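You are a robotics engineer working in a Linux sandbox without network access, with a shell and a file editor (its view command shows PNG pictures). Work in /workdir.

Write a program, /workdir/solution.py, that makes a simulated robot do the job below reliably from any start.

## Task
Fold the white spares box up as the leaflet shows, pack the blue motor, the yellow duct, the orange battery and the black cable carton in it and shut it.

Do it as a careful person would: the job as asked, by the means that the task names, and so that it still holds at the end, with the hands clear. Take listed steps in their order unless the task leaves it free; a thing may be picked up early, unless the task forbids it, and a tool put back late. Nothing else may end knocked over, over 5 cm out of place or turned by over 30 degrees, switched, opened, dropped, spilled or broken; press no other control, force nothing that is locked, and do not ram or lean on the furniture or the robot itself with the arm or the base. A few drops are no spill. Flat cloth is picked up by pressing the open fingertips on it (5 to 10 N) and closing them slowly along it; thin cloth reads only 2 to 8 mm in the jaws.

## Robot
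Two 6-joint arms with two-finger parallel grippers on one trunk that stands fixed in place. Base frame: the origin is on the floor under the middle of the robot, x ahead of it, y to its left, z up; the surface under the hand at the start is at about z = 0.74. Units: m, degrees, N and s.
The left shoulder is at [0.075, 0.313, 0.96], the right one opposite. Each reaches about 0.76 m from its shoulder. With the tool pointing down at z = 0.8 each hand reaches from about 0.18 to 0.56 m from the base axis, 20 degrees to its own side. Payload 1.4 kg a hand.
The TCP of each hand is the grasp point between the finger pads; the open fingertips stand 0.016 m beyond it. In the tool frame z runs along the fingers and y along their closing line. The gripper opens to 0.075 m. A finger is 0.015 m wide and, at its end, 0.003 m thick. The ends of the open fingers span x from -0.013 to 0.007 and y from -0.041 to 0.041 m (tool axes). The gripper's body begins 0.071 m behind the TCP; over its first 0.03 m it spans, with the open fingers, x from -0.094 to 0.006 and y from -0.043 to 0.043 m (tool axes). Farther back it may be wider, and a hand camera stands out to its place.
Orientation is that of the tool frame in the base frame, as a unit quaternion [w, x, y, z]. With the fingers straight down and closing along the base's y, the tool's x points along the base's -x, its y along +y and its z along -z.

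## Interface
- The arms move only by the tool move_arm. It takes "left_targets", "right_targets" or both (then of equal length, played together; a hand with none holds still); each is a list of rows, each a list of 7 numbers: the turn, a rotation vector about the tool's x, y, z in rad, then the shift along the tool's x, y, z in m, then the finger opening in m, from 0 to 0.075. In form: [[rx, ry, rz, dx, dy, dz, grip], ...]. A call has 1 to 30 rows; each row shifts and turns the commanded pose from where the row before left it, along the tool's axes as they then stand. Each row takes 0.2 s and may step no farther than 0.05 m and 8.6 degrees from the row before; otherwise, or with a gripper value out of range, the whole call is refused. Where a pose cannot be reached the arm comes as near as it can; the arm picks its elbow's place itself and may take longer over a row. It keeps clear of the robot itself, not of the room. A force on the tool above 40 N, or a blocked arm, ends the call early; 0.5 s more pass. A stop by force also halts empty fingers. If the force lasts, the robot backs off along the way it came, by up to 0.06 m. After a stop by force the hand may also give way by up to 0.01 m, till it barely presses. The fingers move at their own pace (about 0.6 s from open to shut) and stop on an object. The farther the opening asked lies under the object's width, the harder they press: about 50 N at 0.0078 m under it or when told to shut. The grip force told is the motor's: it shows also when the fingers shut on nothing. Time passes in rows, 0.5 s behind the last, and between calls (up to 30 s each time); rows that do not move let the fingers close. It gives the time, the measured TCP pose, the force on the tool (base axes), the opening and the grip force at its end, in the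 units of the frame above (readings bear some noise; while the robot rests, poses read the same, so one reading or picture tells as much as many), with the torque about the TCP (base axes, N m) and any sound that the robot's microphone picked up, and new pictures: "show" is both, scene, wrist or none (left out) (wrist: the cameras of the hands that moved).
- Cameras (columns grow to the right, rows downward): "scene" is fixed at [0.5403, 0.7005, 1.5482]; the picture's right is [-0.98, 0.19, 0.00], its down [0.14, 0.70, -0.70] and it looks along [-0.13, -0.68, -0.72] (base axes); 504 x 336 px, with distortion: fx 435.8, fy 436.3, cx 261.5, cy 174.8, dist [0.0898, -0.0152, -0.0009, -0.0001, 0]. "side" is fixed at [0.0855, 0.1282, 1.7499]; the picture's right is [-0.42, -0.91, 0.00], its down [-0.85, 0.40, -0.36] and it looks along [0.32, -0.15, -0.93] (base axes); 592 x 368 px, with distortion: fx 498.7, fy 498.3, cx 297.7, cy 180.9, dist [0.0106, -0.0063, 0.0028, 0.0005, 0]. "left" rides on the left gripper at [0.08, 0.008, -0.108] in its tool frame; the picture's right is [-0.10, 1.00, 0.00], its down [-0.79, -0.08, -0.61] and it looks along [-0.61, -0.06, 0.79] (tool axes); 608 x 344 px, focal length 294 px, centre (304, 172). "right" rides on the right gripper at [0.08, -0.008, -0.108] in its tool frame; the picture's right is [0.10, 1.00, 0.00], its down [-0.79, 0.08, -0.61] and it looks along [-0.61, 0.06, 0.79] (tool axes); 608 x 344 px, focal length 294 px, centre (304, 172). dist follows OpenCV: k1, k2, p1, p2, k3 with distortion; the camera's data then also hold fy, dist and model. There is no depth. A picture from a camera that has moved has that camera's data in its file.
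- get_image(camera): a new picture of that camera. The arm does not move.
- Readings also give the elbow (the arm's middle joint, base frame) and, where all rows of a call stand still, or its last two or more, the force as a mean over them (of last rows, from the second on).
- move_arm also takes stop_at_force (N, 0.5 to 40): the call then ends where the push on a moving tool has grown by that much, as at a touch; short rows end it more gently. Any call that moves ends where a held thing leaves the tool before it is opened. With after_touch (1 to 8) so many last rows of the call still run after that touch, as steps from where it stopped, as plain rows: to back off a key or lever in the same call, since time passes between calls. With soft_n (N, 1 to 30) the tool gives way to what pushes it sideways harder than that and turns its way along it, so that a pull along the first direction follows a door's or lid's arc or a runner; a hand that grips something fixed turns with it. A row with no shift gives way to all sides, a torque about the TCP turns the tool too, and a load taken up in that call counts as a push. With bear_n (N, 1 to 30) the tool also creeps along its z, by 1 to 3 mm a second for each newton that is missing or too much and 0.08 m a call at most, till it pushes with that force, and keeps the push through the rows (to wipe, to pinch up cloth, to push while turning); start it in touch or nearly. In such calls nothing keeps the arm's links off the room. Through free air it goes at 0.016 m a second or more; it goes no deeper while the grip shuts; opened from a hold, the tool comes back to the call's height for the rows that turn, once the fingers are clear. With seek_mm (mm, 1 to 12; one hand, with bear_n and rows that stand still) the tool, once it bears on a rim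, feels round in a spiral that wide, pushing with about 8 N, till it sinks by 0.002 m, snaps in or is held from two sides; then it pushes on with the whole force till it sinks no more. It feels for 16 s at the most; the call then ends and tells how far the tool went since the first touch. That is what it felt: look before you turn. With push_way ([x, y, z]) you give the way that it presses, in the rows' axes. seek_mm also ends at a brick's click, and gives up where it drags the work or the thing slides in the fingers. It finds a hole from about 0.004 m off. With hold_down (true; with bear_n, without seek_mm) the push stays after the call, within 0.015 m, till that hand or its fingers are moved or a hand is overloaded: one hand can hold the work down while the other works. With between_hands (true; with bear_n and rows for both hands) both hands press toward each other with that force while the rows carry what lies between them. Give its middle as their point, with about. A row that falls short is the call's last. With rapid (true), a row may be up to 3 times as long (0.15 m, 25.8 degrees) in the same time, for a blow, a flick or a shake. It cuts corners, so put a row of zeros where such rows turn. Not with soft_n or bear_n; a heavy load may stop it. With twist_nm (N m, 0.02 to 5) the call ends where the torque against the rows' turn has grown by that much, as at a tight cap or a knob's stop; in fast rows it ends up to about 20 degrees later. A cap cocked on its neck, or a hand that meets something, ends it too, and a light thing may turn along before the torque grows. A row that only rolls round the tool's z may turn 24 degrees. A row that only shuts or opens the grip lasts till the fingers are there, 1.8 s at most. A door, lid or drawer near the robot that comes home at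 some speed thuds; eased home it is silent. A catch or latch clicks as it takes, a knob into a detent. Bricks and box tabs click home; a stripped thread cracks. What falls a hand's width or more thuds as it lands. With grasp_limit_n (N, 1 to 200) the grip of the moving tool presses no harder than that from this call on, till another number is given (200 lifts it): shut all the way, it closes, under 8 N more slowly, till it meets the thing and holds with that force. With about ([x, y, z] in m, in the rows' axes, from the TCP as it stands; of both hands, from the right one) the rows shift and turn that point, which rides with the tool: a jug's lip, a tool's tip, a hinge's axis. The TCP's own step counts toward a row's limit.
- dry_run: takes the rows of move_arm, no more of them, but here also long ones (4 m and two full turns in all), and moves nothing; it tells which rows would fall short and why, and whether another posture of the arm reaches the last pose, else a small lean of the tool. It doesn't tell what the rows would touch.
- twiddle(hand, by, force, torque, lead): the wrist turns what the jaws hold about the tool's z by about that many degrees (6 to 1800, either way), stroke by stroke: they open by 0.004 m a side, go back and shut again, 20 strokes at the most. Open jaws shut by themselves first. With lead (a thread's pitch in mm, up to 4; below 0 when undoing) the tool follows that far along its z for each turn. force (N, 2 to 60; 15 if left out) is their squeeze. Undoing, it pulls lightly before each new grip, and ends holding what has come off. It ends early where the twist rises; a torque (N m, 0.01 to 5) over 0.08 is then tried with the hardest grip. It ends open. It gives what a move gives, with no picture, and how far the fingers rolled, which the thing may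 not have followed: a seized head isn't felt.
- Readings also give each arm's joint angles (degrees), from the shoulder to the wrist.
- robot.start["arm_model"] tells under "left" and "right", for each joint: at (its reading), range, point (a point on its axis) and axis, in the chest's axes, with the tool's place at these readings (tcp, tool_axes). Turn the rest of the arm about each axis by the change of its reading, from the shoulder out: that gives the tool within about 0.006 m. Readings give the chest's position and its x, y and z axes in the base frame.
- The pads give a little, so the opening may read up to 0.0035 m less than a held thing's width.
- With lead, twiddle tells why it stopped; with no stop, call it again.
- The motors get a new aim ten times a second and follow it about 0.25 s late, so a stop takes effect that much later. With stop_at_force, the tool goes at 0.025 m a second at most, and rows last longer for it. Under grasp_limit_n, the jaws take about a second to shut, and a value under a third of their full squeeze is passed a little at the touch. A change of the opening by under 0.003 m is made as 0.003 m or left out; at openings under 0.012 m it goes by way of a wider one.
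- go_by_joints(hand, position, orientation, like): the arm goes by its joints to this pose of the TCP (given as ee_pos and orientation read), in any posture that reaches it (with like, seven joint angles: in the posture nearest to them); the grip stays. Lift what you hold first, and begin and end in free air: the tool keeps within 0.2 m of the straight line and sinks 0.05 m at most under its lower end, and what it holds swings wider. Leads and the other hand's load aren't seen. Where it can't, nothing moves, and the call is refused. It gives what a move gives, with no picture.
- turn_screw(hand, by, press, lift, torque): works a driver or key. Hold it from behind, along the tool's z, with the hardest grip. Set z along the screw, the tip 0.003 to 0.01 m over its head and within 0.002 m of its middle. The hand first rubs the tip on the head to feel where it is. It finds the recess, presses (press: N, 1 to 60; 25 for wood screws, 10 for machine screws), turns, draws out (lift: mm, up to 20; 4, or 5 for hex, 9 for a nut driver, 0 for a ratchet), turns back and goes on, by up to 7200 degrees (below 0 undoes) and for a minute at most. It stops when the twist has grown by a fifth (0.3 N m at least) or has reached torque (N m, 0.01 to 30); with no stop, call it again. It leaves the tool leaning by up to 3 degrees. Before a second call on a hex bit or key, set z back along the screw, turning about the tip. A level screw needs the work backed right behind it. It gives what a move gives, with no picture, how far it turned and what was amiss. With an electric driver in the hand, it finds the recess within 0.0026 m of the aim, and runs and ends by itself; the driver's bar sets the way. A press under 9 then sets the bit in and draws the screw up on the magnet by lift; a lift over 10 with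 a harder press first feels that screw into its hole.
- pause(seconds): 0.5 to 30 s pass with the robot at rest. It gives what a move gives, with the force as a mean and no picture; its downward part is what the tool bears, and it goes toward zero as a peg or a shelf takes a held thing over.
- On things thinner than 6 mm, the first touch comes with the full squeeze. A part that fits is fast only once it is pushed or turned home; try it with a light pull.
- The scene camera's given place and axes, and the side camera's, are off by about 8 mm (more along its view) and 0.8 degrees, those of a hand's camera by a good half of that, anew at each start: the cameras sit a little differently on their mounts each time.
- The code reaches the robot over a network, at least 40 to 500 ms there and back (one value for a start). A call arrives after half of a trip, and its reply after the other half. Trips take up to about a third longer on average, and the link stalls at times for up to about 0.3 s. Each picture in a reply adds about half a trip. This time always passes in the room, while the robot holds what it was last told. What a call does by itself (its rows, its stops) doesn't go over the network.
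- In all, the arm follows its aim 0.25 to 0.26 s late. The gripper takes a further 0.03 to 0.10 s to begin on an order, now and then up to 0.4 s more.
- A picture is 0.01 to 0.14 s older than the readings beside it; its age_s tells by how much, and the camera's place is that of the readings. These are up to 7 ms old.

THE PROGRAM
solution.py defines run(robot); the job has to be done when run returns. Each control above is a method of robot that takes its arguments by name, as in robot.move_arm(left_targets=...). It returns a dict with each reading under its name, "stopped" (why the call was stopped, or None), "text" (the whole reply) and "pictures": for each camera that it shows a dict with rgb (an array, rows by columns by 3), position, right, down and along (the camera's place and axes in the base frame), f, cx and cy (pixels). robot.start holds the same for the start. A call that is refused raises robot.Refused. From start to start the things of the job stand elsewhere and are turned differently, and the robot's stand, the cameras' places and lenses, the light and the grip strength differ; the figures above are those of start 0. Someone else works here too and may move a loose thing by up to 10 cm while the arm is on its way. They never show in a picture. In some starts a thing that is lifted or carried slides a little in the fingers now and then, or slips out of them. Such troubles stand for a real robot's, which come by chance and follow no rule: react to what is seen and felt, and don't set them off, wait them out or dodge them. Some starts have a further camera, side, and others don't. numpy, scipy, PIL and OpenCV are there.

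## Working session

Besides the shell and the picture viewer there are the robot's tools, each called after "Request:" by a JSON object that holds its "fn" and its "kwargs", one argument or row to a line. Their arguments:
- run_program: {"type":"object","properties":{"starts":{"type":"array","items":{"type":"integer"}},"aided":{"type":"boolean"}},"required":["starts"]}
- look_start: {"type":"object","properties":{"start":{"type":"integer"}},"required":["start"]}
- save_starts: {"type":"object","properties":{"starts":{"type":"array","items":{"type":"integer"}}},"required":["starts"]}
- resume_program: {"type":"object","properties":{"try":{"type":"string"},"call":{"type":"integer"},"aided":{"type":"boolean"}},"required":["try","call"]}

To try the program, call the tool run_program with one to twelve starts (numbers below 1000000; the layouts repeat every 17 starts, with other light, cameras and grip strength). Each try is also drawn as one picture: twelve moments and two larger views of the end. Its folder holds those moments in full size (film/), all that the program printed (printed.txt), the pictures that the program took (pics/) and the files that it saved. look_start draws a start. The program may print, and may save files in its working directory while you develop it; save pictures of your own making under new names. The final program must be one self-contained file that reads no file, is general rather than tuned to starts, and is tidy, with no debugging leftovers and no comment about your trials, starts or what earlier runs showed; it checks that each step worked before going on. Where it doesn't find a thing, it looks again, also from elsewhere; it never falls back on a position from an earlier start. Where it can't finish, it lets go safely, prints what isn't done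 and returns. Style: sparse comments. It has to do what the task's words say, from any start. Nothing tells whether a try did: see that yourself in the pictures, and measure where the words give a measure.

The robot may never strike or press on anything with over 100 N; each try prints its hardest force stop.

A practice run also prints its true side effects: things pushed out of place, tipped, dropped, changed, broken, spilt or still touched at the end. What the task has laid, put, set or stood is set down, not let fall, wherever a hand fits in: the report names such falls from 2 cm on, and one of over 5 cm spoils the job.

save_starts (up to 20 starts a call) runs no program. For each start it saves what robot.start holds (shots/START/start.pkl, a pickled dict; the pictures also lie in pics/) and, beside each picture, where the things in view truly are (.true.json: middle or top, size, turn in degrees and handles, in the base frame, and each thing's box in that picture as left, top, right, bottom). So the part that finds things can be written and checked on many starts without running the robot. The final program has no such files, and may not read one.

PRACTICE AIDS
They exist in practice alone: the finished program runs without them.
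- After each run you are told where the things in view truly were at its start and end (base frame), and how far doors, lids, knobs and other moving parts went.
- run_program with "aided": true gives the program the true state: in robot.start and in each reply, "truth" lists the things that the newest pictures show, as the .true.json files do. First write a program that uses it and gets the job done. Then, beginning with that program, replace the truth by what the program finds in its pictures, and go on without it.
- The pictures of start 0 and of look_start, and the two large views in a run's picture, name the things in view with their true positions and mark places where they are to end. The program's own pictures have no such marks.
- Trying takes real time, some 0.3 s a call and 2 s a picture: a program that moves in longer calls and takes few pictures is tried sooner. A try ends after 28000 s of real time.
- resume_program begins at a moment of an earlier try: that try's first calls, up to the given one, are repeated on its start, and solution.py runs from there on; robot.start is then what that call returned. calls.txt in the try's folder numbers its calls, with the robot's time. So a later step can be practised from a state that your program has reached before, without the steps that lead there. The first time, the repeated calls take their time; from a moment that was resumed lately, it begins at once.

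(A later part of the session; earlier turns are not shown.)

```bash
cd /workdir; cat src/b_rig.py; cat src/c_box.py
```

```text
Way = namedtuple('Way', 'pose grip force torque', defaults=(None, np.zeros(3), np.zeros(3)))


def as_way(way):
    return way if isinstance(way, Way) else Way(way)


def up(way, height, grip=None):
    way = as_way(way)
    return Way(shift(0, 0, height) @ way.pose, way.grip if grip is None else grip)


def gist(how):
    return [round(v / 12) if isinstance(v, float) else v for v in how if not isinstance(v, (list, np.ndarray))]


def play(force):
    """How far the readings run ahead of a loaded fingertip."""
    return np.array([2.2, 2.2, 0.7]) * force / np.hypot(np.linalg.norm(force), 2.5) + np.array([0.28, 0.28, 0.1]) * force


class Hand:
    """One arm. Its poses are those of the point between the fingertips, as it truly lies."""

    def __init__(self, name, reading):
        self.name = name
        self.side = 1 if name == 'left' else -1
        self.shoulder = SHOULDER * [1, -self.side, 1]
        self.aim = None
        self.read(reading)
        self.mount = inv(links(self.side, self.q)[-1] @ shift(TCP_TO_TIP)) @ lens(reading['pictures'][name])
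        self.correct(np.zeros(18))
        self.load = np.zeros((0, 4))
        self.grip = min(self.gap, 75)
        self.rest(self.motors)

    def read(self, reading):
        w, *xyz = reading[self.name + '_orientation']
        R = Rotation.from_quat([*xyz, w]).as_matrix()
        self.q = self.motors = solve(self.side, frame(R, 1000 * np.array(reading[self.name + '_ee_pos'])))
        if self.aim is not None:
            self.q = self.motors - BACKLASH * np.tanh((self.aim - self.motors) / 0.12)
        self.gap = 1000 * reading[self.name + '_finger_gap']
        self.force = np.array(reading[self.name + '_force'])

    def correct(self, errors):
        """Takes in the joints' offsets and how far the arm's foot and the camera lie off their places."""
        self.offsets = errors[:6] + (0.3, 1.3, 0, 0, 0.3, 0)
        self.foot = shift(self.shoulder) @ nudge(errors[6:12] + (0, 0, 0, 0, -1.1, 0)) @ shift(-self.shoulder)
        self.camera = self.mount @ nudge(errors[12:])

    def rest(self, aim):
        self.aim, self.goal = aim, Way(self.pose(), self.grip)

    def pose(self, q=None):
        q = self.q if q is None else q
        return self.foot @ links(self.side, q + self.offsets + droop(q))[-1] @ shift(TCP_TO_TIP)

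    def eye(self, q=None):
        return self.pose(q) @ self.camera

    def body(self, q=None, gap=None):
        q = self.q if q is None else q
        return body([self.foot @ T for T in links(self.side, q + self.offsets + droop(q))], self.gap if gap is None else gap)

    def told(self, q=None, gap=None):
        """The arm where its aim lies; this is what the robot keeps clear of itself."""
        aim = self.aim if q is None else q + self.aim - self.q
        return np.vstack(body(links(self.side, aim), self.gap if gap is None else gap)[:6])

    def joints(self, pose):
        q = solve(self.side, inv(self.foot) @ pose @ shift(-TCP_TO_TIP)) - self.offsets
        return q - droop(q - droop(q))

    def slack(self, way):
        q = self.joints(way.pose)
        return min(margin(q), margin(q + self.bias(way, q)) + 2) if way.force.any() else margin(q)

    def nearest(self, pose):
        """Joint angles that come near a pose, be it in reach or not."""
        for lean in range(0, 45, 3):
            along = np.cross(pose[:3, 3] - self.shoulder, Z)
            q = self.joints(turn(unit(along), lean, pose[:3, 3]) @ pose)
            if q[2] > LIMITS[2, 0] + 4 and q[3] < LIMITS[3, 1] - 2:
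                break
        return np.clip(q, LIMITS[:, 0] + 1.5, LIMITS[:, 1] - 1.5)

    def bias(self, way, q):
        """How far the soft joints' aims must lie off q to press as the way asks."""
        J = jacobian(self.side, q)
        return J.T @ np.r_[way.force, way.torque] / STIFFNESS + np.degrees(np.linalg.solve(J, np.r_[play(way.force), 0, 0, 0]))

    def touch(self, point=(0, 0, 0)):
        """Where a point of the fingertips lies under the present load."""
        return at(self.pose(), point) - play(self.push())

    def push(self):
        """The force that the fingertips put on the world, from how far the joints have given way."""
        J = jacobian(self.side, self.q)[:3].T / (STIFFNESS * STICK)[:, None]
        return np.linalg.lstsq(J, (self.aim - self.q) / STICK, rcond=None)[0]

    def lead(self, ways):
        """Joint aims that run ahead of the ways by what the joints' friction holds back."""
        last = self.joints(self.goal.pose)
        ahead = np.clip(self.aim - last - self.bias(self.goal, last), -1.5 * STICK, 1.5 * STICK)
        aims = []
        for way in ways:
            q = self.joints(way.pose)
            ahead += np.clip(np.abs(q - last) / 0.25, 0, 1) * (np.sign(q - last) * STICK - ahead)
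            aims.append(q + ahead + self.bias(way, q))
            last = q
        return aims

    def trimmed(self):
        """The joint aim that should take out the present error in free air."""
        error = self.joints(self.goal.pose) - self.q
        sign = np.sign(error)
        ahead = sign * np.clip(sign * (self.aim - self.q), 0.8 * STICK, 2.5 * STICK)
        return np.where(np.abs(error) > 0.08, self.q + error + ahead, self.aim)

    def step(self, aim):
        return inv(links(self.side, self.aim)[-1]) @ links(self.side, aim)[-1]

    def row(self, aim, grip):
        aim = np.clip(aim, LIMITS[:, 0] + 0.1, LIMITS[:, 1] - 0.1)
        step, self.aim, self.grip = self.step(aim), aim, grip
        return [round(float(v), 7) for v in (*np.radians(spin(step)), *step[:3, 3] / 1000, np.clip(grip, 0, 75) / 1000)]


class Rig:
    """The robot, with what it knows of the room, the box and the parts."""

    def __init__(self, robot):
        self.robot, self.reply = robot, robot.start
        self.left, self.right = self.hands = [Hand(name, robot.start) for name in ('left', 'right')]
        self.eyes = {name: lens(picture) for name, picture in robot.start['pictures'].items() if name not in ('left', 'right')}
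        self.room = self.box = None
        self.parts, self.packed, self.held = {}, {}, None
        self.stage, self.tidy = 0, False
        self.doubt, self.fixed, self.heard = (), (), ''
        self.rehearsing, self.ease, self.swept = False, 1, []
        self.failed, self.tried = [], []

    def other(self, hand):
        return self.left if hand is self.right else self.right

    def facing(self, crease):
        """The hand on whose side a panel lies."""
        return self.left if crease[1, 1] > 0 else self.right

    def take(self, reply):
        for hand in self.hands:
            hand.read(reply)
        self.heard += ' '.join(re.findall(r'heard.*', reply['text']))
        self.reply = reply
        debug(self)
        return reply

    def pause(self, seconds):
        if not self.rehearsing:
            self.take(self.robot.pause(seconds=seconds))

    def view(self, name, picture=None):
        picture = picture or self.robot.get_image(camera=name)['pictures'][name]
        hand = next((h for h in self.hands if h.name == name), None)
        view = View(name, picture, hand.eye() if hand else self.eyes[name])
        view.hand, view.q = hand, hand and hand.q
        view.arms = [(h, h.q, h.gap) for h in self.hands]
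        view.hide()
        return view

    def send(self, steps, jolts=0, **options):
        """Plays steps of {hand: (joint aim, grip)}. A stop drops both hands' aims; after a jolt they are taken up again."""
        while steps:
            moving = list(steps[0])
            rows, sent = {h: [] for h in moving}, [{h: (h.aim, h.grip) for h in self.hands}]
            while steps and len(sent) <= 30 and list(steps[0]) == moving:
                gone = [h.step(steps[0][h][0]) for h in moving]
                parts = 1 + int(max(max(np.linalg.norm(T[:3, 3]) / 48, np.linalg.norm(spin(T)) / 8.3) for T in gone))
                step = steps.pop(0) if parts == 1 else {h: (h.aim + (q - h.aim) / parts, g) for h, (q, g) in steps[0].items()}
                for h in moving:
                    rows[h].append(h.row(*step[h]))
                sent.append(sent[-1] | step)
            try:
                reply = self.take(self.robot.move_arm(**{h.name + '_targets': rows[h] for h in moving}, show='none', **options))
            except self.robot.Refused as refusal:
                for h in moving:
                    h.aim, h.grip = sent[0][h]
                raise Trouble(str(refusal))
            if reply['stopped'] or 'now the measured' in reply['text']:
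                row = re.search(r'row (\d+)', reply['stopped'] or '')
                for h in self.hands:
                    h.aim = h.motors
                if not jolts:
                    raise Trouble(reply['stopped'] or 'the arm was stopped')
                jolts, row = jolts - 1, int(row[1]) if row else len(sent)
                steps = [{h: (h.aim + t * (q - h.aim), g) for h, (q, g) in sent[row - 1].items()}
                         for t in np.linspace(0, 1, 11)[1:]] + sent[row:] + steps
            elif short := re.search(r'out of reach.*?row (\d+)', reply['text']):
                for h in moving:
                    h.aim, h.grip = sent[int(short[1]) - 1][h]
                raise Trouble('the arm fell short')

    def anchor(self, hand):
        """Sets a hand's aim where the hand is, whatever has become of the aim."""
        q = np.clip(hand.motors, LIMITS[:, 0] + 2, LIMITS[:, 1] - 2)
        pose = links(hand.side, q)[-1]
        with suppress(self.robot.Refused):
            self.take(self.robot.go_by_joints(hand=hand.name, position=(pose[:3, 3] / 1000).tolist(), like=list(self.reply[hand.name + '_joint angles']),
                                              orientation=np.roll(Rotation.from_matrix(pose[:3, :3]).as_quat(), 1).tolist()))
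            hand.aim = q
        hand.rest(hand.aim)

    def move(self, paths, speed=120):
        """Plays ways for one hand or, in step, for both."""
        ways = {h: [h.goal] for h in paths}
        for step in zip(*paths.values()):
            ends, count = dict(zip(paths, map(as_way, step))), 1
            for h, b in ends.items():
                a = ways[h][-1]
                b = ends[h] = b._replace(grip=a.grip if b.grip is None else b.grip)
                gone = inv(a.pose) @ b.pose
                far = np.linalg.norm(gone[:3, 3]) + 2.5 * np.linalg.norm(b.force - a.force)
                count = max(count, far / (0.2 * speed), abs(b.grip - a.grip) / max(0.2 * speed, 12),
                            np.linalg.norm(spin(gone)) / min(7, 0.12 * speed))
            count = int(np.ceil(count / (6 if self.rehearsing else 1) - 0.05))
            for h, b in ends.items():
                a = ways[h][-1]
                ways[h] += [Way(blend(a.pose, b.pose, t), *(u + t * (v - u) for u, v in zip(a[1:], b[1:])))
                            for t in np.arange(1, count + 1) / count]
        for h, path in ways.items():
            self.need(min(map(h.slack, path[1:])) / 5, f'the {h.name} hand cannot reach so far')
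        if self.rehearsing:
            for step in list(zip(*ways.values()))[1:]:
                self.imagine(dict(zip(paths, step)))
        else:
            aims = [zip(h.lead(path[1:]), [way.grip for way in path[1:]]) for h, path in ways.items()]
            pressing = any(way.force.any() or way.torque.any() for path in ways.values() for way in path)
            self.send([dict(zip(paths, step)) for step in zip(*aims)], jolts=3 if pressing else 0)
        for h in paths:
            h.goal = ways[h][-1]

    def settle(self, *hands, within=1.5):
        for _ in range(0 if self.rehearsing else 4):
            off = [h for h in hands if np.linalg.norm((h.pose() - h.goal.pose)[:3, 3]) > within]
            if off:
                self.send([{h: (h.trimmed(), h.grip) for h in off}])

    def squeeze(self, hand, grip, limit=200):
        if not self.rehearsing:
            self.send([{hand: (hand.aim, grip)}], jolts=3, grasp_limit_n=limit)
        hand.goal = hand.goal._replace(grip=grip)

    def clearance(self, postures, working=False):
        """The least room round hands in these (joint angles, opening); working fingers may touch the box and the table."""
        bodies = {h: np.vstack(h.body(*postures.get(h, ()))[:6]) for h in self.hands}
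        told = {h: h.told(*postures.get(h, ())) for h in self.hands}
        apart = between(*(balls[2 * len(FINGER):] * (1, 1, 1, 1.2) for balls in told.values()))
        gaps = [between(*bodies.values()) + 8, max(apart, 4.6 + 0.07 * apart)]
        for h in postures:
            gaps.append((from_trunk(told[h][:, :3]) - told[h][:, 3]).min() - 9)
            balls = np.r_[np.c_[at(h.pose(postures[h][0]), h.load[:, :3]), h.load[:, 3]], bodies[h]]
            gaps.append(self.room_round(balls))
            balls = balls[len(h.load) + 2 * len(FINGER):] if working else balls
            heights = balls[:, 2] - TABLE - (0 if self.room else 70)
            if self.box:
                heights = np.minimum(heights, self.box.distance(balls[:, :3], self.doubt if working else ()))
            gaps.append((heights - balls[:, 3]).min())
        return min(gaps)

    def room_round(self, balls):
        points = balls[:, :3]
        apart = [from_trunk(points)]
        apart += [thing.distance(points) for name, thing in [('', self.room), *self.parts.items()] if thing and name != self.held]
        if self.rehearsing:
            self.swept = [*self.swept, balls[balls[:, 2] - balls[:, 3] < TABLE + 40]]
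        return (np.min(apart, axis=0) - balls[:, 3]).min()

    def need(self, ease, what):
        """Ease is 1 for ample room and 0 for none; a rehearsal asks for some to spare."""
        self.ease = min(self.ease, ease)
        if ease < (0.2 if self.rehearsing else 0):
            raise Trouble(what)

    def expect(self, fact, what):
        if not (fact or self.rehearsing):
            raise Trouble(what)

    def imagine(self, ways):
        for h, way in ways.items():
            h.q, h.gap = h.joints(way.pose), way.grip
            h.aim = h.q + h.bias(way, h.q) if way.force.any() else h.q
            self.need(way.pose[2, 3] > TABLE + 6 or self.room.bears(way.pose[:3, 3]), 'a finger would miss the table')
        self.need(self.clearance({h: (h.q, h.gap) for h in ways}, working=True) / 15, 'an arm would come too near something')

    def rehearse(self, skill, *how):
        """Goes through a skill in thought only; gives its ease and what it would sweep over."""
        kept = [(thing, copy(vars(thing))) for thing in (self, *self.hands)]
        self.rehearsing, self.ease, self.swept = True, 1, []
        self.parts, self.packed = copy(self.parts), copy(self.packed)
        try:
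            skill(self, *how)
            return self.ease, self.swept
        except Trouble as trouble:
            WHY.append(str(trouble))
            return 0, self.swept
        finally:
            for thing, state in kept:
                vars(thing).update(state)

    def choose(self, skill, ways):
        """The first way in which a skill would go with ease, else the easiest, else None."""
        best, most, wanted = None, 0, 0.85
        for how in ways:
            ease = self.rehearse(skill, *how)[0] * 0.3 ** self.failed.count(gist(how))
            if ease > most:
                best, most = how, ease
            wanted -= 0.05 if ease else 0.005 * bool(most)
            if most >= wanted:
                break
        return best

    def do(self, skill, ways=((),)):
        how = self.choose(skill, ways)
        if how is None:
            raise Trouble(f'there is no room to {skill.__name__.replace("_", " ")}')
        self.attempt(skill, how)

    def attempt(self, skill, how):
        """A way that goes wrong is noted, so that another is preferred next time."""
        try:
            skill(self, *how)
        except Trouble:
            self.failed = self.failed + [gist(how)]
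            raise

    def route(self, ends, height):
        """Joint angles and openings that take the hands up to a height, over and down to their ends, if all is clear."""
        corners = {}
        for h, end in ends.items():
            high = [h.nearest(up(T, TABLE + height - T[2, 3]).pose) if T[2, 3] < TABLE + height else h.joints(T)
                    for T in (h.goal.pose, end.pose)]
            grips = 2 * [h.goal.grip] + 2 * [h.goal.grip if end.grip is None else end.grip]
            corners[h] = np.c_[[h.joints(h.goal.pose), *high, h.joints(end.pose)], grips]
        path = [{h: c[0] for h, c in corners.items()}]
        for leg in range(3):
            gone = [inv(h.pose(c[leg, :6])) @ h.pose(c[leg + 1, :6]) for h, c in corners.items()]
            count = max(max(np.linalg.norm(T[:3, 3]) / 40, np.linalg.norm(spin(T)) / 6.3) for T in gone)
            count = 2 * int(np.ceil(count - 0.02) + (leg == 1))
            path += [{h: c[leg] + (c[leg + 1] - c[leg]) * (i + 1) / count for h, c in corners.items()} for i in range(count)]
        room = lambda i: self.clearance({h: (v[:6], v[6]) for h, v in path[i].items()})
        first, last = room(0), room(-1)
        for i in np.random.default_rng(0).permutation(len(path)):
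            if room(i) < min(12, first - 2 + 3 * i, last - 2 + 3 * (len(path) - 1 - i)):
                return None
        return {h: [Way(h.pose(step[h][:6]), step[h][6]) for step in path[2::2]] for h in ends}

    def travel(self, ends):
        """Takes hands through free air."""
        ends = {h: as_way(end) for h, end in ends.items()}
        for h, end in ends.items():
            self.need(h.slack(end) / 5, f'the {h.name} hand cannot reach so far')
        if self.rehearsing:
            self.imagine({h: end._replace(grip=h.goal.grip if end.grip is None else end.grip) for h, end in ends.items()})
            for h, end in ends.items():
                h.goal = Way(end.pose, h.gap)
            return
        for h in ends:
            if np.abs(h.aim - h.motors).max() > 2.5:
                NOTE(self, 'ADRIFT', h, h.aim - h.motors)
                self.anchor(h)
        for height in (0, 66, 80, 100, 130, 160, 200, 240, 280):
            route = self.route(ends, height)
            if route:
                return self.move(route, 240)
        if len(ends) == 1:
            raise Trouble('there is no free way for the hand')
        for h in sorted(ends, key=lambda h: h.side * (h.goal.pose - ends[h].pose)[1, 3]):
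            self.travel({h: ends[h]})

# ---- the box: x runs along the front wall, y toward the lid, z up from the table ----

CARD = 3.0
Panel = namedtuple('Panel', 'parent hinge out outline')


def whole(half):
    return half + [(-x, y) for x, y in half[::-1]]


def sided(name, parent, hinge, out, outline):
    return {word + name: Panel(parent.format(word), (s * hinge[0], hinge[1]), (s * out[0], out[1]),
                               [(s * x, y) for x, y in outline][::s]) for word, s in (('left ', -1), ('right ', 1))}


PANELS = {
    'base': Panel(None, (0, 0), (0, 0), whole([(101.5, -59.2), (101.5, 59.1)])),
    **sided('side', 'base', (101.5, 0), (1, 0), [(101.5, -56), (143, -56), (143, 56), (101.5, 56)]),
    **sided('front ear', '{}side', (122, -56), (0, -1), [(104.5, -56), (104.5, -109), (131, -109), (141, -90), (141, -56)]),
    **sided('back ear', '{}side', (122, 56), (0, 1), [(141, 56), (141, 83), (130.5, 103), (105, 103), (105, 56)]),
    'front wall': Panel('base', (0, -59.2), (0, -1), whole([(103, -100.1), (103, -59.2)])),
    'wall top': Panel('front wall', (0, -100.1), (0, -1), whole([(98, -106.9), (98.5, -100.1)])),
    'inner wall': Panel('wall top', (0, -106.9), (0, -1),
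                        whole([(38.5, -146), (40.5, -149.5), (71, -149.5), (73, -146), (96, -146), (98, -106.9)])),
    'back wall': Panel('base', (0, 59.1), (0, 1), whole([(102, 59.1), (102, 100.2)])),
    'lid': Panel('back wall', (0, 100.2), (0, 1), whole([(97, 100.2), (97, 208.3)])),
    **sided('wing', 'lid', (97, 154), (1, 0), [(97, 106.5), (103, 108), (110, 112.5), (119.5, 123), (130, 142), (130, 188), (97, 202)]),
    'flap': Panel('lid', (0, 208.3), (0, 1), whole([(91.5, 208.3), (80, 240.5)])),
}


NAMES = list(PANELS)
SIDES, WINGS = ['left side', 'right side'], ['left wing', 'right wing']
FRONT_EARS, BACK_EARS = ['left front ear', 'right front ear'], ['left back ear', 'right back ear']
FRONT, TOP = ['front wall', 'wall top', 'inner wall'], ['back wall', 'lid', 'flap']


def flat_map():
    """Which panel lies at each half millimetre of the flat blank."""
    cells = np.full((1000, 1000), -1, np.int16)
    for k, panel in enumerate(PANELS.values()):
        cv2.fillPoly(cells, [np.int32(np.round(2 * np.array(panel.outline) + 500))], k)
    return cells


FLAT = flat_map()


def panel_at(points):
    cells = np.clip(np.nan_to_num(2 * points[..., :2] + 500.5), 0, 999).astype(int)
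    return FLAT[cells[..., 1], cells[..., 0]]


def rims():
    """Points round every panel, with their panel and their outward normal."""
    rows = []
    for k, panel in enumerate(PANELS.values()):
        corners = np.c_[panel.outline, np.zeros(len(panel.outline))]
        sense = np.sign(np.cross(corners, np.roll(corners, -1, 0))[:, 2].sum())
        for a, b in zip(corners, np.roll(corners, -1, 0)):
            count = int(np.linalg.norm(b - a) / 5)
            rows += [(k, a + (b - a) * (i + 0.5) / count, sense * np.cross(unit(b - a), Z)) for i in range(count)]
    return map(np.array, zip(*rows))


RIM_PANEL, RIM, RIM_OUT = rims()
RIM_CUT = panel_at(RIM + 0.8 * RIM_OUT) < 0
EXTENT = np.array([(np.min(p.outline, 0), np.max(p.outline, 0)) for p in PANELS.values()])


class Box:
    def __init__(self, pose, angles=()):
        self.pose = pose
        self.angles = {name: 0.0 for name in NAMES[1:]} | dict(angles)
        sheets = {'base': pose}
        for name, angle in self.angles.items():
            parent, hinge, (x, y), _ = PANELS[name]
            sheets[name] = sheets[parent] @ turn((y, -x, 0), angle, (*hinge, CARD / 2))
        self.sheets = np.array(list(sheets.values()))

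    def bent(self, angles):
        return Box(self.pose, self.angles | angles)

    def moved(self, pose):
        return Box(pose, self.angles)

    def crease(self, name):
        """A panel's frame in the middle of its crease: x along the crease, y out along the panel, z to its inner face."""
        _, hinge, (x, y), _ = PANELS[name]
        return self.sheets[NAMES.index(name)] @ frame(np.array([[y, x, 0], [-x, y, 0], [0, 0, 1]]), (*hinge, CARD / 2))

    def hinge(self, name):
        """The same, were the panel not bent."""
        return self.crease(name) @ turn(X, -self.angles[name])

    def placed(self, panels, points):
        """Where points of the flat blank lie now."""
        return np.einsum('nij,nj->ni', self.sheets[panels, :3, :3], points) + self.sheets[panels, :3, 3]

    def local(self, points):
        """The points as each panel sees them, in the frame of the flat blank."""
        return (np.atleast_2d(points) - self.sheets[:, None, :3, 3]) @ self.sheets[:, :3, :3]

    def hits(self, eye, points):
        """For each panel and point: at which share of the way the line of sight meets the panel."""
        start, end = self.local(eye), self.local(points)
        share = (CARD * (start[..., 2] > 0) - start[..., 2]) / (end[..., 2] - start[..., 2] + 1e-9)
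        met = panel_at(start + share[..., None] * (end - start)) == np.arange(len(NAMES))[:, None]
        return np.where(met & (share > 0), share, np.inf)

    def distance(self, points, without=()):
        local = self.local(points)
        beside = np.maximum(EXTENT[:, :1] - local[..., :2], local[..., :2] - EXTENT[:, 1:]).clip(0)
        squares = (beside ** 2).sum(2) + (local[..., 2] - CARD / 2) ** 2
        return np.sqrt(squares[[name not in without for name in NAMES]].min(0)) - CARD / 2

    def rim(self):
        return self.placed(RIM_PANEL, RIM)


def spot(x, y, yaw=0):
    return shift(x, y, TABLE) @ turn(Z, yaw)


def where(pose):
    return np.array([*pose[:2, 3], heading(pose[:3, 0])])
```

```bash
cd /workdir; cat dev/f9.py; cat dev/fake.py; cat dev/dbg.py; cat dev/sum.py; cat mk.sh; cat src/a_kin.py
```

```text
exec(open('/workdir/dev/feas.py').read())
f = Fake(int(argv[0])); rig = RESUMED(f); fake_survey(rig); rig.parts = {}
for h in rig.hands: h.goal = wide(h); h.q = h.aim = h.motors = h.joints(h.goal.pose)
A = rig.room.apart
for i in range(0, 190, 5): _print('%4d' % GRID[i, 0, 0], ''.join('#' if A[i, j] < 4 else '+' if A[i,j] < 15 else '.' if rig.room.bears(np.r_[GRID[i, j], 0], 0) else ' ' for j in range(300, 10, -3)))
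def there(rig):
    p = rig.box.pose; rig.box = rig.box.moved(spot(350,0,0)); stand(rig, p); fold_sides(rig)
for yaws in ((60,70,80,90,100,110,120), (-120,-110,-100,-90,-80,-70,-60)):
    chart(rig, S0, there, [()], range(290, 460, 15) , range(-90, 100, 30), yaws)
"""Kinematic stand-in with perfect skills. usage: fake.py [-v] starts..."""
import sys, pickle, os, json, glob, time, collections, numpy as np
from scipy.spatial.transform import Rotation as Ro
os.makedirs(f'/tmp/fake/{os.getpid()}', exist_ok=True); os.chdir(f'/tmp/fake/{os.getpid()}')
exec(compile(open('/workdir/solution.py').read(), '/workdir/solution.py', 'exec'))
class Fake:
    class Refused(Exception): pass
    def __init__(s, n):
        s.n = n; s.start = pickle.load(open(f'/workdir/shots/{n}/start.pkl', 'rb')); s.t = 0; s.calls = 0
        s.start['truth'] = [t for f in glob.glob(f'/workdir/shots/{n}/pics/*.true.json') for t in json.load(open(f))['things']]
        s.r = dict(s.start, truth=None)
    def reply(s):
        for h in s.rig.hands:
            T = links(h.side, h.aim)[-1]; x, y, z, w = Ro.from_matrix(T[:3, :3]).as_quat()
            s.r[h.name + '_ee_pos'] = T[:3, 3] / 1000; s.r[h.name + '_orientation'] = [w, x, y, z]
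        s.calls += 1
        return dict(s.r, time=round(s.t, 1), stopped=None, text='heard: click')
    def move_arm(s, **k):
        n = len(k.get('left_targets') or k.get('right_targets')); s.t += 0.2 * n + 0.8
        for side in ('left', 'right'):
            if k.get(side + '_targets'): s.r[side + '_finger_gap'] = k[side + '_targets'][-1][6] + 0.003 * bool(len(getattr(s.rig, side).load)) + 0.008 * (s.rig.stage == 5 and 'grasp_limit_n' in k and k[side + '_targets'][-1][6] == 0)
        return s.reply()
    def go_by_joints(s, **k): return s.reply()
    def pause(s, seconds): s.t += seconds + 0.3; return s.reply()
    def get_image(s, camera): s.t += 0.4; return s.reply()
init = Rig.__init__
def hook(self, robot): init(self, robot); robot.rig = self; RIG.append(self); self.heard = 'click'
Rig.__init__ = hook
_bias = Hand.bias
RIG = []
Hand.bias = lambda s, w, q: _bias(s, w, q) if RIG[-1].rehearsing else 0
Rig.expect = lambda *a: None
STICK[:] = 1e-3; BACKLASH[:] = 0
def fake_survey(rig):
    n = rig.robot.n; views = [rig.view(name, rig.robot.start['pictures'][name]) for name in rig.eyes]
    rig.box = true_box()
    rig.parts = {k: Part(k, spot(*1000 * np.array(TRUTH[k]['centre'][:2]), TRUTH[k]['yaw'])) for k in reversed(KINDS)}
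    real = [f for f in sorted(glob.glob('/workdir/runs/*_start*/state_*.pkl')) if int(f.split('_start')[1].split('/')[0]) % 17 == n]
    if real:
        r = load(real[0])[0]; rig.room = r.room
    else:
        rig.room = Room(views, rig.box, rig.parts.values())
    rig.reply = rig.robot.reply()
JOB[0] = JOB[0]._replace(skill=fake_survey)
def look(rig):
    if not rig.rehearsing:
        rig.travel({hand: lookout(rig, hand, 0) for hand in rig.hands}); rig.pause(2.5); rig.doubt = ()
def approach(rig, ends): rig.travel(ends)
def latch(rig, hand): rig.box, rig.doubt = rig.box.bent(ROLLED), ()
def sight(rig, hand, name):
    rig.pause(2); return rig.parts[name]
def save(*a): pass
verbose = '-v' in sys.argv

_let_go = let_go
def let_go(rig):
    _let_go(rig)
    if COUNT['troubles'] > 2: raise SystemExit
def log(*a):
    s = ' '.join(map(str, a))
    if verbose and any(w in s for w in ('move to', 'awkward', 'parked', '>>', 'near/right')) or verbose and any(st.what in s and '==' not in s for st in JOB): _print(s)
    if 'move to' in s: COUNT['moves'] += 1
    if 'parked' in s: COUNT['parks'] += 1
    if '>> Trying' in s: COUNT['troubles'] += 1; verbose or _print('    ', s)
    if '>> Trying' in s and verbose: _print('     ', collections.Counter(WHY[-300:]).most_common(4))
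    if '>> Not done' in s: COUNT[s[13:40]] += 1
print = lambda *a: log('>>', *a)
if __name__ == '__main__':
    for n in [a for a in sys.argv[1:] if a != '-v']:
        COUNT = collections.Counter(); TRUTH.clear(); DBG['stage'] = 0; t0 = time.time()
        f = Fake(int(n)); run(f); _print(n, 'time', round(f.t), 'calls', f.calls, 'cpu', round(time.time() - t0), dict(COUNT), flush=True)

import pickle, os, sys, glob, time as _time
np.set_printoptions(precision=1, suppress=True, linewidth=200)
PARTS_ = ['left side', 'right side', 'left front ear', 'right front ear', 'left back ear', 'right back ear', 'front wall', 'wall top', 'inner wall', 'back wall', 'lid', 'left lid wing', 'right lid wing', 'lid flap']
MINE = {p: p.replace('lid wing', 'wing').replace('lid flap', 'flap') for p in PARTS_}
SHORT = dict(zip(MINE.values(), 'LS RS LF RF LB RB FW WT IW BW LID LW RW FL'.split()))
TRUTH = {}; WHY = []; SCORES = {}; ROUGH = {}; STEPS = []; DBG = dict(calls=0, log=None, cheat=False)
def log(*a):
    if DBG['log'] is None: DBG['log'] = open('log.txt', 'w', buffering=1)
    print(*a, file=DBG['log'])
_print = print
def print(*a, file=None, **k):
    _print(*a, file=file, **k)
    if file is None: log('>>', *a)
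def note(reply):
    for t in reply.get('truth') or []: TRUTH[t['name']] = dict(t, when=reply['time'])
def debug(rig):
    r = rig.reply; note(r)
    for line in r['text'].splitlines():
        if not re.match(r'(time|(left|right)_[a-z_ ]*|(left|right) joints allow[^:]*|chest \w+|stopped[^:]*):', line) and 'mean' not in line[:60]: log('  !', r['time'], line[:260])
    if r['stopped']: log("  ! stopped", r['time'], r["stopped"][:120])
def angles():
    return {MINE[p]: TRUTH['white spares box ' + p]['now'] for p in PARTS_ if 'white spares box ' + p in TRUTH}
def true_box():
    b = TRUTH['white spares box']
    return Box(spot(b['centre'][0] * 1000, b['centre'][1] * 1000, b['yaw']), angles())
def pack_views(views):
    return [(v.name, v.picture, [(q, g) for h, q, g in v.arms]) for v in views]
def fmt(v):
    if isinstance(v, Hand): return v.name
    if isinstance(v, (tuple, list)): return '(' + ' '.join(map(fmt, v)) + ')'
    if isinstance(v, (float, np.floating)): return f'{v:.2f}' if abs(v) <= 1 else f'{v:.1f}'
    return str(v)
def NOTE(rig, label, *values):
    if not rig.rehearsing: log(' ', rig.reply['time'], label, *map(fmt, values))
def PRESSED(rig, presses):
    if not rig.rehearsing: NOTE(rig, 'pressed', *[h.touch() - w.pose[:3, 3] for h, w in presses.items()])
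class _P(pickle.Pickler):
    def persistent_id(s, o):
        if o is DBG.get('robot'): return 'robot'
        if isinstance(o, type) and globals().get(o.__name__) is o and o.__name__ in ('Rig', 'Hand', 'Way', 'Box', 'Room', 'Part', 'View'): return o.__name__
class _U(pickle.Unpickler):
    def persistent_load(s, k): return DBG.get('robot') if k == 'robot' else globals()[k]
def save(name, thing):
    with open(name, 'wb') as f: _P(f).dump(thing)
def load(name):
    with open(name, 'rb') as f: return _U(f).load()
def key(r): return '%07.1f_%d' % (r['time'], round(1e4 * sum(r['left_ee_pos']) + 3e4 * sum(r['right_ee_pos'])))
def SURVEY(rig, views):
    save('survey.pkl', dict(start=rig.robot.start, views=pack_views(views), truth=TRUTH))
def MARK(rig):
    if rig.stage:
        save(f'state_{key(rig.reply)}.pkl', (rig, TRUTH))
        if DBG.get('stage') != rig.stage: log('==', rig.reply['time'], 'stage', rig.stage, JOB[rig.stage].what, '| cpu', round(_time.process_time()))
        if rig.stage == 1 and 'white spares box' in TRUTH and DBG.get('stage') != 1:
            DBG['gauge'] = rig.gauge = rig.box.pose @ inv(true_box().pose)
            log('  box', where(rig.box.pose), 'off', where(rig.box.pose) - where(true_box().pose), 'near/right', rig.room.near, rig.room.right, SCORES)
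            for n, p in rig.parts.items():
                if n in TRUTH: log('  ', n, where(p.pose), 'off', p.pose[:2, 3] - at(rig.gauge, 1000 * np.array(TRUTH[n]['centre']))[:2], 0 if p.round else round(wrap(where(p.pose)[2] - TRUTH[n]['yaw'], 180)))
        DBG['stage'] = rig.stage
        if rig.stage >= DBG.get('stop', 99): raise SystemExit
def RESUMED(robot):
    DBG['robot'] = robot; note(robot.start)
    if robot.start['time'] > 0:
        rig, truth = load(min(sorted(glob.glob('/workdir/runs/*/state_*_*.pkl'))[::-1], key=lambda f: np.abs(np.array(f[:-4].split('_')[-2:], float) - np.array(key(robot.start).split('_'), float)) @ (20, 1))); TRUTH.update(truth); DBG['stage'] = -1; rig.fixed = getattr(rig, 'fixed', ROLLED if rig.stage > 5 else ())
    else:
        rig = Rig(robot); rig.reply = robot.start
    return rig
def LOOKED(rig, views, guess, box, share):
    t = rig.reply['time']
    for v in views: note(dict(truth=getattr(v, 'truth', None), time=t))
    rig.swept = []
    save('look_%07.1f.pkl' % t, (rig, pack_views(views), guess, box, TRUTH))
    text = f'  {t} look {where(box.pose)} share {share:.2f}'
    if 'white spares box' in TRUTH and hasattr(rig, 'gauge'):
        true = true_box(); true = true.moved(rig.gauge @ true.pose); a = angles()
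        fresh = lambda n: any(TRUTH.get('white spares box ' + p, {}).get('when', -9) >= t - 0.1 for p in PARTS_ if MINE[p] == n)
        text += f' off {where(inv(true.pose) @ box.pose)} ' + ' '.join(f'{SHORT[n]} {box.angles[n]:.0f}/{a.get(n, np.nan):.0f}' + '?' * (not fresh(n)) for n in box.angles if n in rig.doubt or abs(box.angles[n] - a.get(n, 0)) > 3)
        if DBG['cheat'] and (np.abs(where(inv(true.pose) @ box.pose)).max() > 4 or any(fresh(n) and abs(box.angles[n] - a[n]) > 4 for n in a)):
            box = (true if np.abs(where(inv(true.pose) @ box.pose)).max() > 4 else box).bent(box.angles | {n: a[n] for n in a if fresh(n)}); text += ' CHEAT'
    else:
        text += ' ' + ' '.join(f'{SHORT[n]} {box.angles[n]:.0f}' for n in box.angles if n in rig.doubt or abs(box.angles[n] - guess.angles[n]) > 3)
    log(text)
    return box
def PEEKED(rig, views):
    t = rig.reply['time']; rig.swept = []
    save('peek_%07.1f.pkl' % t, (rig, pack_views(views), rig.box, rig.box, TRUTH))
    if 'white spares box' in TRUTH and hasattr(rig, 'gauge'):
        off = where(inv(rig.gauge @ true_box().pose) @ rig.box.pose)
        if np.abs(off).max() > 4: log('  ', t, 'PEEK box off', off)
_view = Rig.view
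def _view_with_truth(self, name, picture=None):
    if picture is None:
        r = self.robot.get_image(camera=name); note(dict(r, time=self.reply['time'])); picture = r['pictures'][name]
    return _view(self, name, picture)
Rig.view = _view_with_truth
_run = run
def run(robot):
    try: _run(robot)
    except SystemExit: print('debug stop')
    except Exception:
        import traceback; log(traceback.format_exc()); raise
_debug, _send = debug, Rig.send
def debug(rig):
    _debug(rig)
    if DBG.get('trace'):
        a = angles(); b = TRUTH['white spares box']
        log('     ', rig.reply['time'], [round(1000 * v) for v in b['centre']], b['yaw'], b['tilt'], *[f'{SHORT[n]}={a[n]:.1f}' for n in NAMES if n in a and SHORT[n] in DBG['trace'].split() and TRUTH['white spares box ' + next(p for p in PARTS_ if MINE[p] == n)]['when'] == rig.reply['time']], *[h.push() for h in rig.hands if h.name in DBG['trace']])
def _split_send(self, steps, jolts=0, **options):
    n = DBG.get('split') or 10 ** 6
    for i in range(0, len(steps), n): _send(self, steps[i:i + n], jolts, **options)
Rig.send = _split_send
_MARK = MARK
def MARK(rig):
    _MARK(rig); DBG['marks'] = DBG.get('marks', 0) + 1
    if DBG['marks'] > DBG.get('most', 999): raise SystemExit
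import sys,glob,re
for d in sorted(glob.glob(f'/workdir/runs/{sys.argv[1]}_start*'), key=lambda d:int(d.split('start')[1])):
    try: L=open(d+'/log.txt').read().splitlines()
    except OSError: print(d,'no log'); continue
    st=[l for l in L if l.startswith('==')]
    print(d.split('/')[-1],'| stages', ' '.join(l.split()[3]+'@'+l.split()[1].split('.')[0] for l in st), '|', L[-1][:60])
    last=None
    for l in L:
        if ('>> Trying' in l or '!' in l[:4] and 'click' not in l or 'PEEK' in l or 'Error' in l) and l!=last: print('     ',l[:150]); last=l
#!/bin/bash
cat src/[a-z]_*.py dev/dbg.py "$@" > solution.py
"""Folds the spares box, packs it and shuts it. Lengths are in mm, angles in degrees, forces in N."""
import re
from collections import namedtuple
from contextlib import suppress
from copy import copy
from functools import partial

import cv2
import numpy as np
from scipy.ndimage import map_coordinates
from scipy.optimize import least_squares, minimize
from scipy.signal import find_peaks
from scipy.spatial.transform import Rotation

X, Y, Z = np.eye(3)
TABLE = 740.0


class Trouble(Exception):
    pass


class Cramped(Trouble):
    pass


# ---- frames ----

def frame(R=None, p=(0, 0, 0)):
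    T = np.eye(4)
    T[:3, 3] = p
    if R is not None:
        T[:3, :3] = R
    return T


def shift(*p):
    return frame(p=np.ravel(p))


def turn(axis, angle, about=(0, 0, 0)):
    x, y, z = np.asarray(axis, float) * np.radians(angle)
    a = np.sqrt(x * x + y * y + z * z) + 1e-12
    K = np.array([[0, -z, y], [z, 0, -x], [-y, x, 0]]) / a
    R = np.eye(3) + np.sin(a) * K + (1 - np.cos(a)) * K @ K
    return frame(R, about - R @ about)


def inv(T):
    return frame(T[:3, :3].T, -T[:3, :3].T @ T[:3, 3])


def at(T, points):
    return np.asarray(points, float) @ T[:3, :3].T + T[:3, 3]


def spin(T):
    return Rotation.from_matrix(T[:3, :3]).as_rotvec(degrees=True)


def nudge(v):
    return shift(v[:3]) @ turn(v[3:6], 1)


def blend(A, B, t):
    return frame((A @ turn(spin(inv(A) @ B), t))[:3, :3], A[:3, 3] + t * (B[:3, 3] - A[:3, 3]))


def unit(v):
    return np.asarray(v, float) / (np.linalg.norm(v) + 1e-12)


def heading(v):
    return np.degrees(np.arctan2(v[1], v[0]))


def wrap(angle, period=360):
    return (angle + period / 2) % period - period / 2


def cos(angle):
    return np.cos(np.radians(angle))


def sin(angle):
    return np.sin(np.radians(angle))


def tool(p, yaw=0, lean=0, roll=0):
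    """A tool pose; with all angles 0 the fingers point down and close along y."""
    return shift(p) @ turn(Z, yaw) @ turn(X, roll) @ turn(Y, 180 - lean)


# ---- the arms ----

LIMITS = np.array([[-148, 173], [-88, 118], [18, 175], [-88, 88], [2, 178], [-118, 118.]])
STIFFNESS = np.radians([80e3, 80e3, 80e3, 10e3, 10e3, 10e3])
STICK = np.array([0.46, 0.85, 0.62, 0.42, 0.42, 0.4])
BACKLASH = np.array([0.17, 0, 0, 0, 0, 0])
SHOULDER = np.array([60., -300, 960])
UPPER, FORE, FORE_BEND = 264, np.hypot(60, 245), heading([245, 60])
WRIST_TO_TCP = np.array([44, 0, 166.4])
TCP_TO_TIP = np.array([-3., 0, 16])
JOINTS = [(SHOULDER, Z), ((20, 0, 0), Y), ((0, 0, UPPER), Y), ((-60, 0, 245), Y), ((0, 0, 74), X), ((0, 0, 0), Z)]
ZERO = np.array([0, 0, 0, 0, 90, 0])


def links(side, q):
    """The frames of the six joints and of the TCP; side is 1 for the left arm and -1 for the right."""
    frames = [np.eye(4)]
    for (offset, axis), angle in zip(JOINTS, q - ZERO):
        frames.append(frames[-1] @ shift(offset) @ turn(axis, angle))
    frames.append(frames[-1] @ shift(WRIST_TO_TCP))
    mirror = np.diag([1., -side, 1, 1])
    return [mirror @ T @ mirror for T in frames[1:]]


def solve(side, T):
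    """Joint angles for a pose of the TCP; out of reach, the elbow is straight."""
    mirror = np.diag([1., -side, 1, 1])
    T = mirror @ T @ mirror
    w = at(T, -WRIST_TO_TCP) - SHOULDER
    M = turn(Z, -heading(w)) @ T
    pitch = heading([M[2, 2], M[0, 2]]) % 360
    out, up = np.hypot(w[0], w[1]) - 20 - 74 * sin(pitch), w[2] - 74 * cos(pitch)
    bend = np.degrees(np.arccos(np.clip((out ** 2 + up ** 2 - UPPER ** 2 - FORE ** 2) / (2 * UPPER * FORE), -1, 1)))
    lift = heading([up, out]) - heading([UPPER + FORE * cos(bend), FORE * sin(bend)])
    return np.array([heading(w), lift, bend + FORE_BEND, pitch - lift - bend - FORE_BEND,
                     np.degrees(np.arccos(np.clip(M[1, 2], -1, 1))), heading([M[1, 1], M[1, 0]])])


def droop(q):
    """How far the wrist hangs off what its motors tell."""
    return np.array([0, 0, 0, sin(q[1:4].sum()), 1.05 * cos(q[4]), 0])


def margin(q):
    return min((q - LIMITS[:, 0]).min(), (LIMITS[:, 1] - q).min())


def jacobian(side, q):
    frames = links(side, q)
    tip = at(frames[-1], TCP_TO_TIP)
    axes = np.array([T[:3, :3] @ (axis * [-side, 1, -side]) for T, (_, axis) in zip(frames, JOINTS)])
    arms = tip - np.array([T[:3, 3] for T in frames[:6]])
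    return np.c_[np.cross(axes, arms), axes].T


FINGER = np.array([(x, r, z, r) for z, r, xs in ((12, 4, (-5, 2)), (2, 4, (-18, -8, 2)), (-12, 7, (-29, -15, -1)),
                                                 (-28, 10, (-41, -22, -4)), (-48, 14, (-66, -37, -8))) for x in xs], float)
PALM = np.array([(x, y, -75, 17) for x in (-78, -55, -33, -10) for y in (-32, -11, 11, 32)], float)
WRIST = np.array([(-44, 0, z, 33) for z in (-110, -140, -170, -205)], float)
CAMERA = np.array([(20, 0, -105, 9), (40, 0, -105, 9), (60, 0, -105, 9), (83, 0, -115, 19)], float)
TRUNK = np.array([(x, y, z, 0) for x in (-150, 160) for y in (-435, 435) for z in (772, 853)], float)


def body(frames, gap):
    """The arm as clusters of balls (x, y, z, radius): two fingers, palm, wrist, camera, forearm and upper arm."""
    finger = FINGER + [0, gap / 2, 0, 0]
    parts = [np.c_[at(frames[-1], balls[:, :3]), balls[:, 3]] for balls in (finger, finger * [1, -1, 1, 1], PALM, WRIST, CAMERA)]
    parts[3] = np.r_[parts[3], [(*at(frames[3], (-62, 0, 70)), 36)]]
    return parts + [np.c_[np.linspace(frames[i][:3, 3], frames[i + 1][:3, 3], 6), np.linspace(*radii, 6)]
                    for i, radii in ((2, (62, 42)), (1, (55, 55)))]


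def between(a, b):
    return (np.linalg.norm(a[:, None, :3] - b[:, :3], axis=2) - a[:, 3:] - b[:, 3]).min()


def from_trunk(points):
    return np.minimum(np.linalg.norm(np.maximum(TRUNK[0, :3] - points, points - TRUNK[-1, :3]).clip(0), axis=1),
                      np.linalg.norm(np.abs(points) - np.abs(SHOULDER) + 25 * Z, axis=1) - 62)
```

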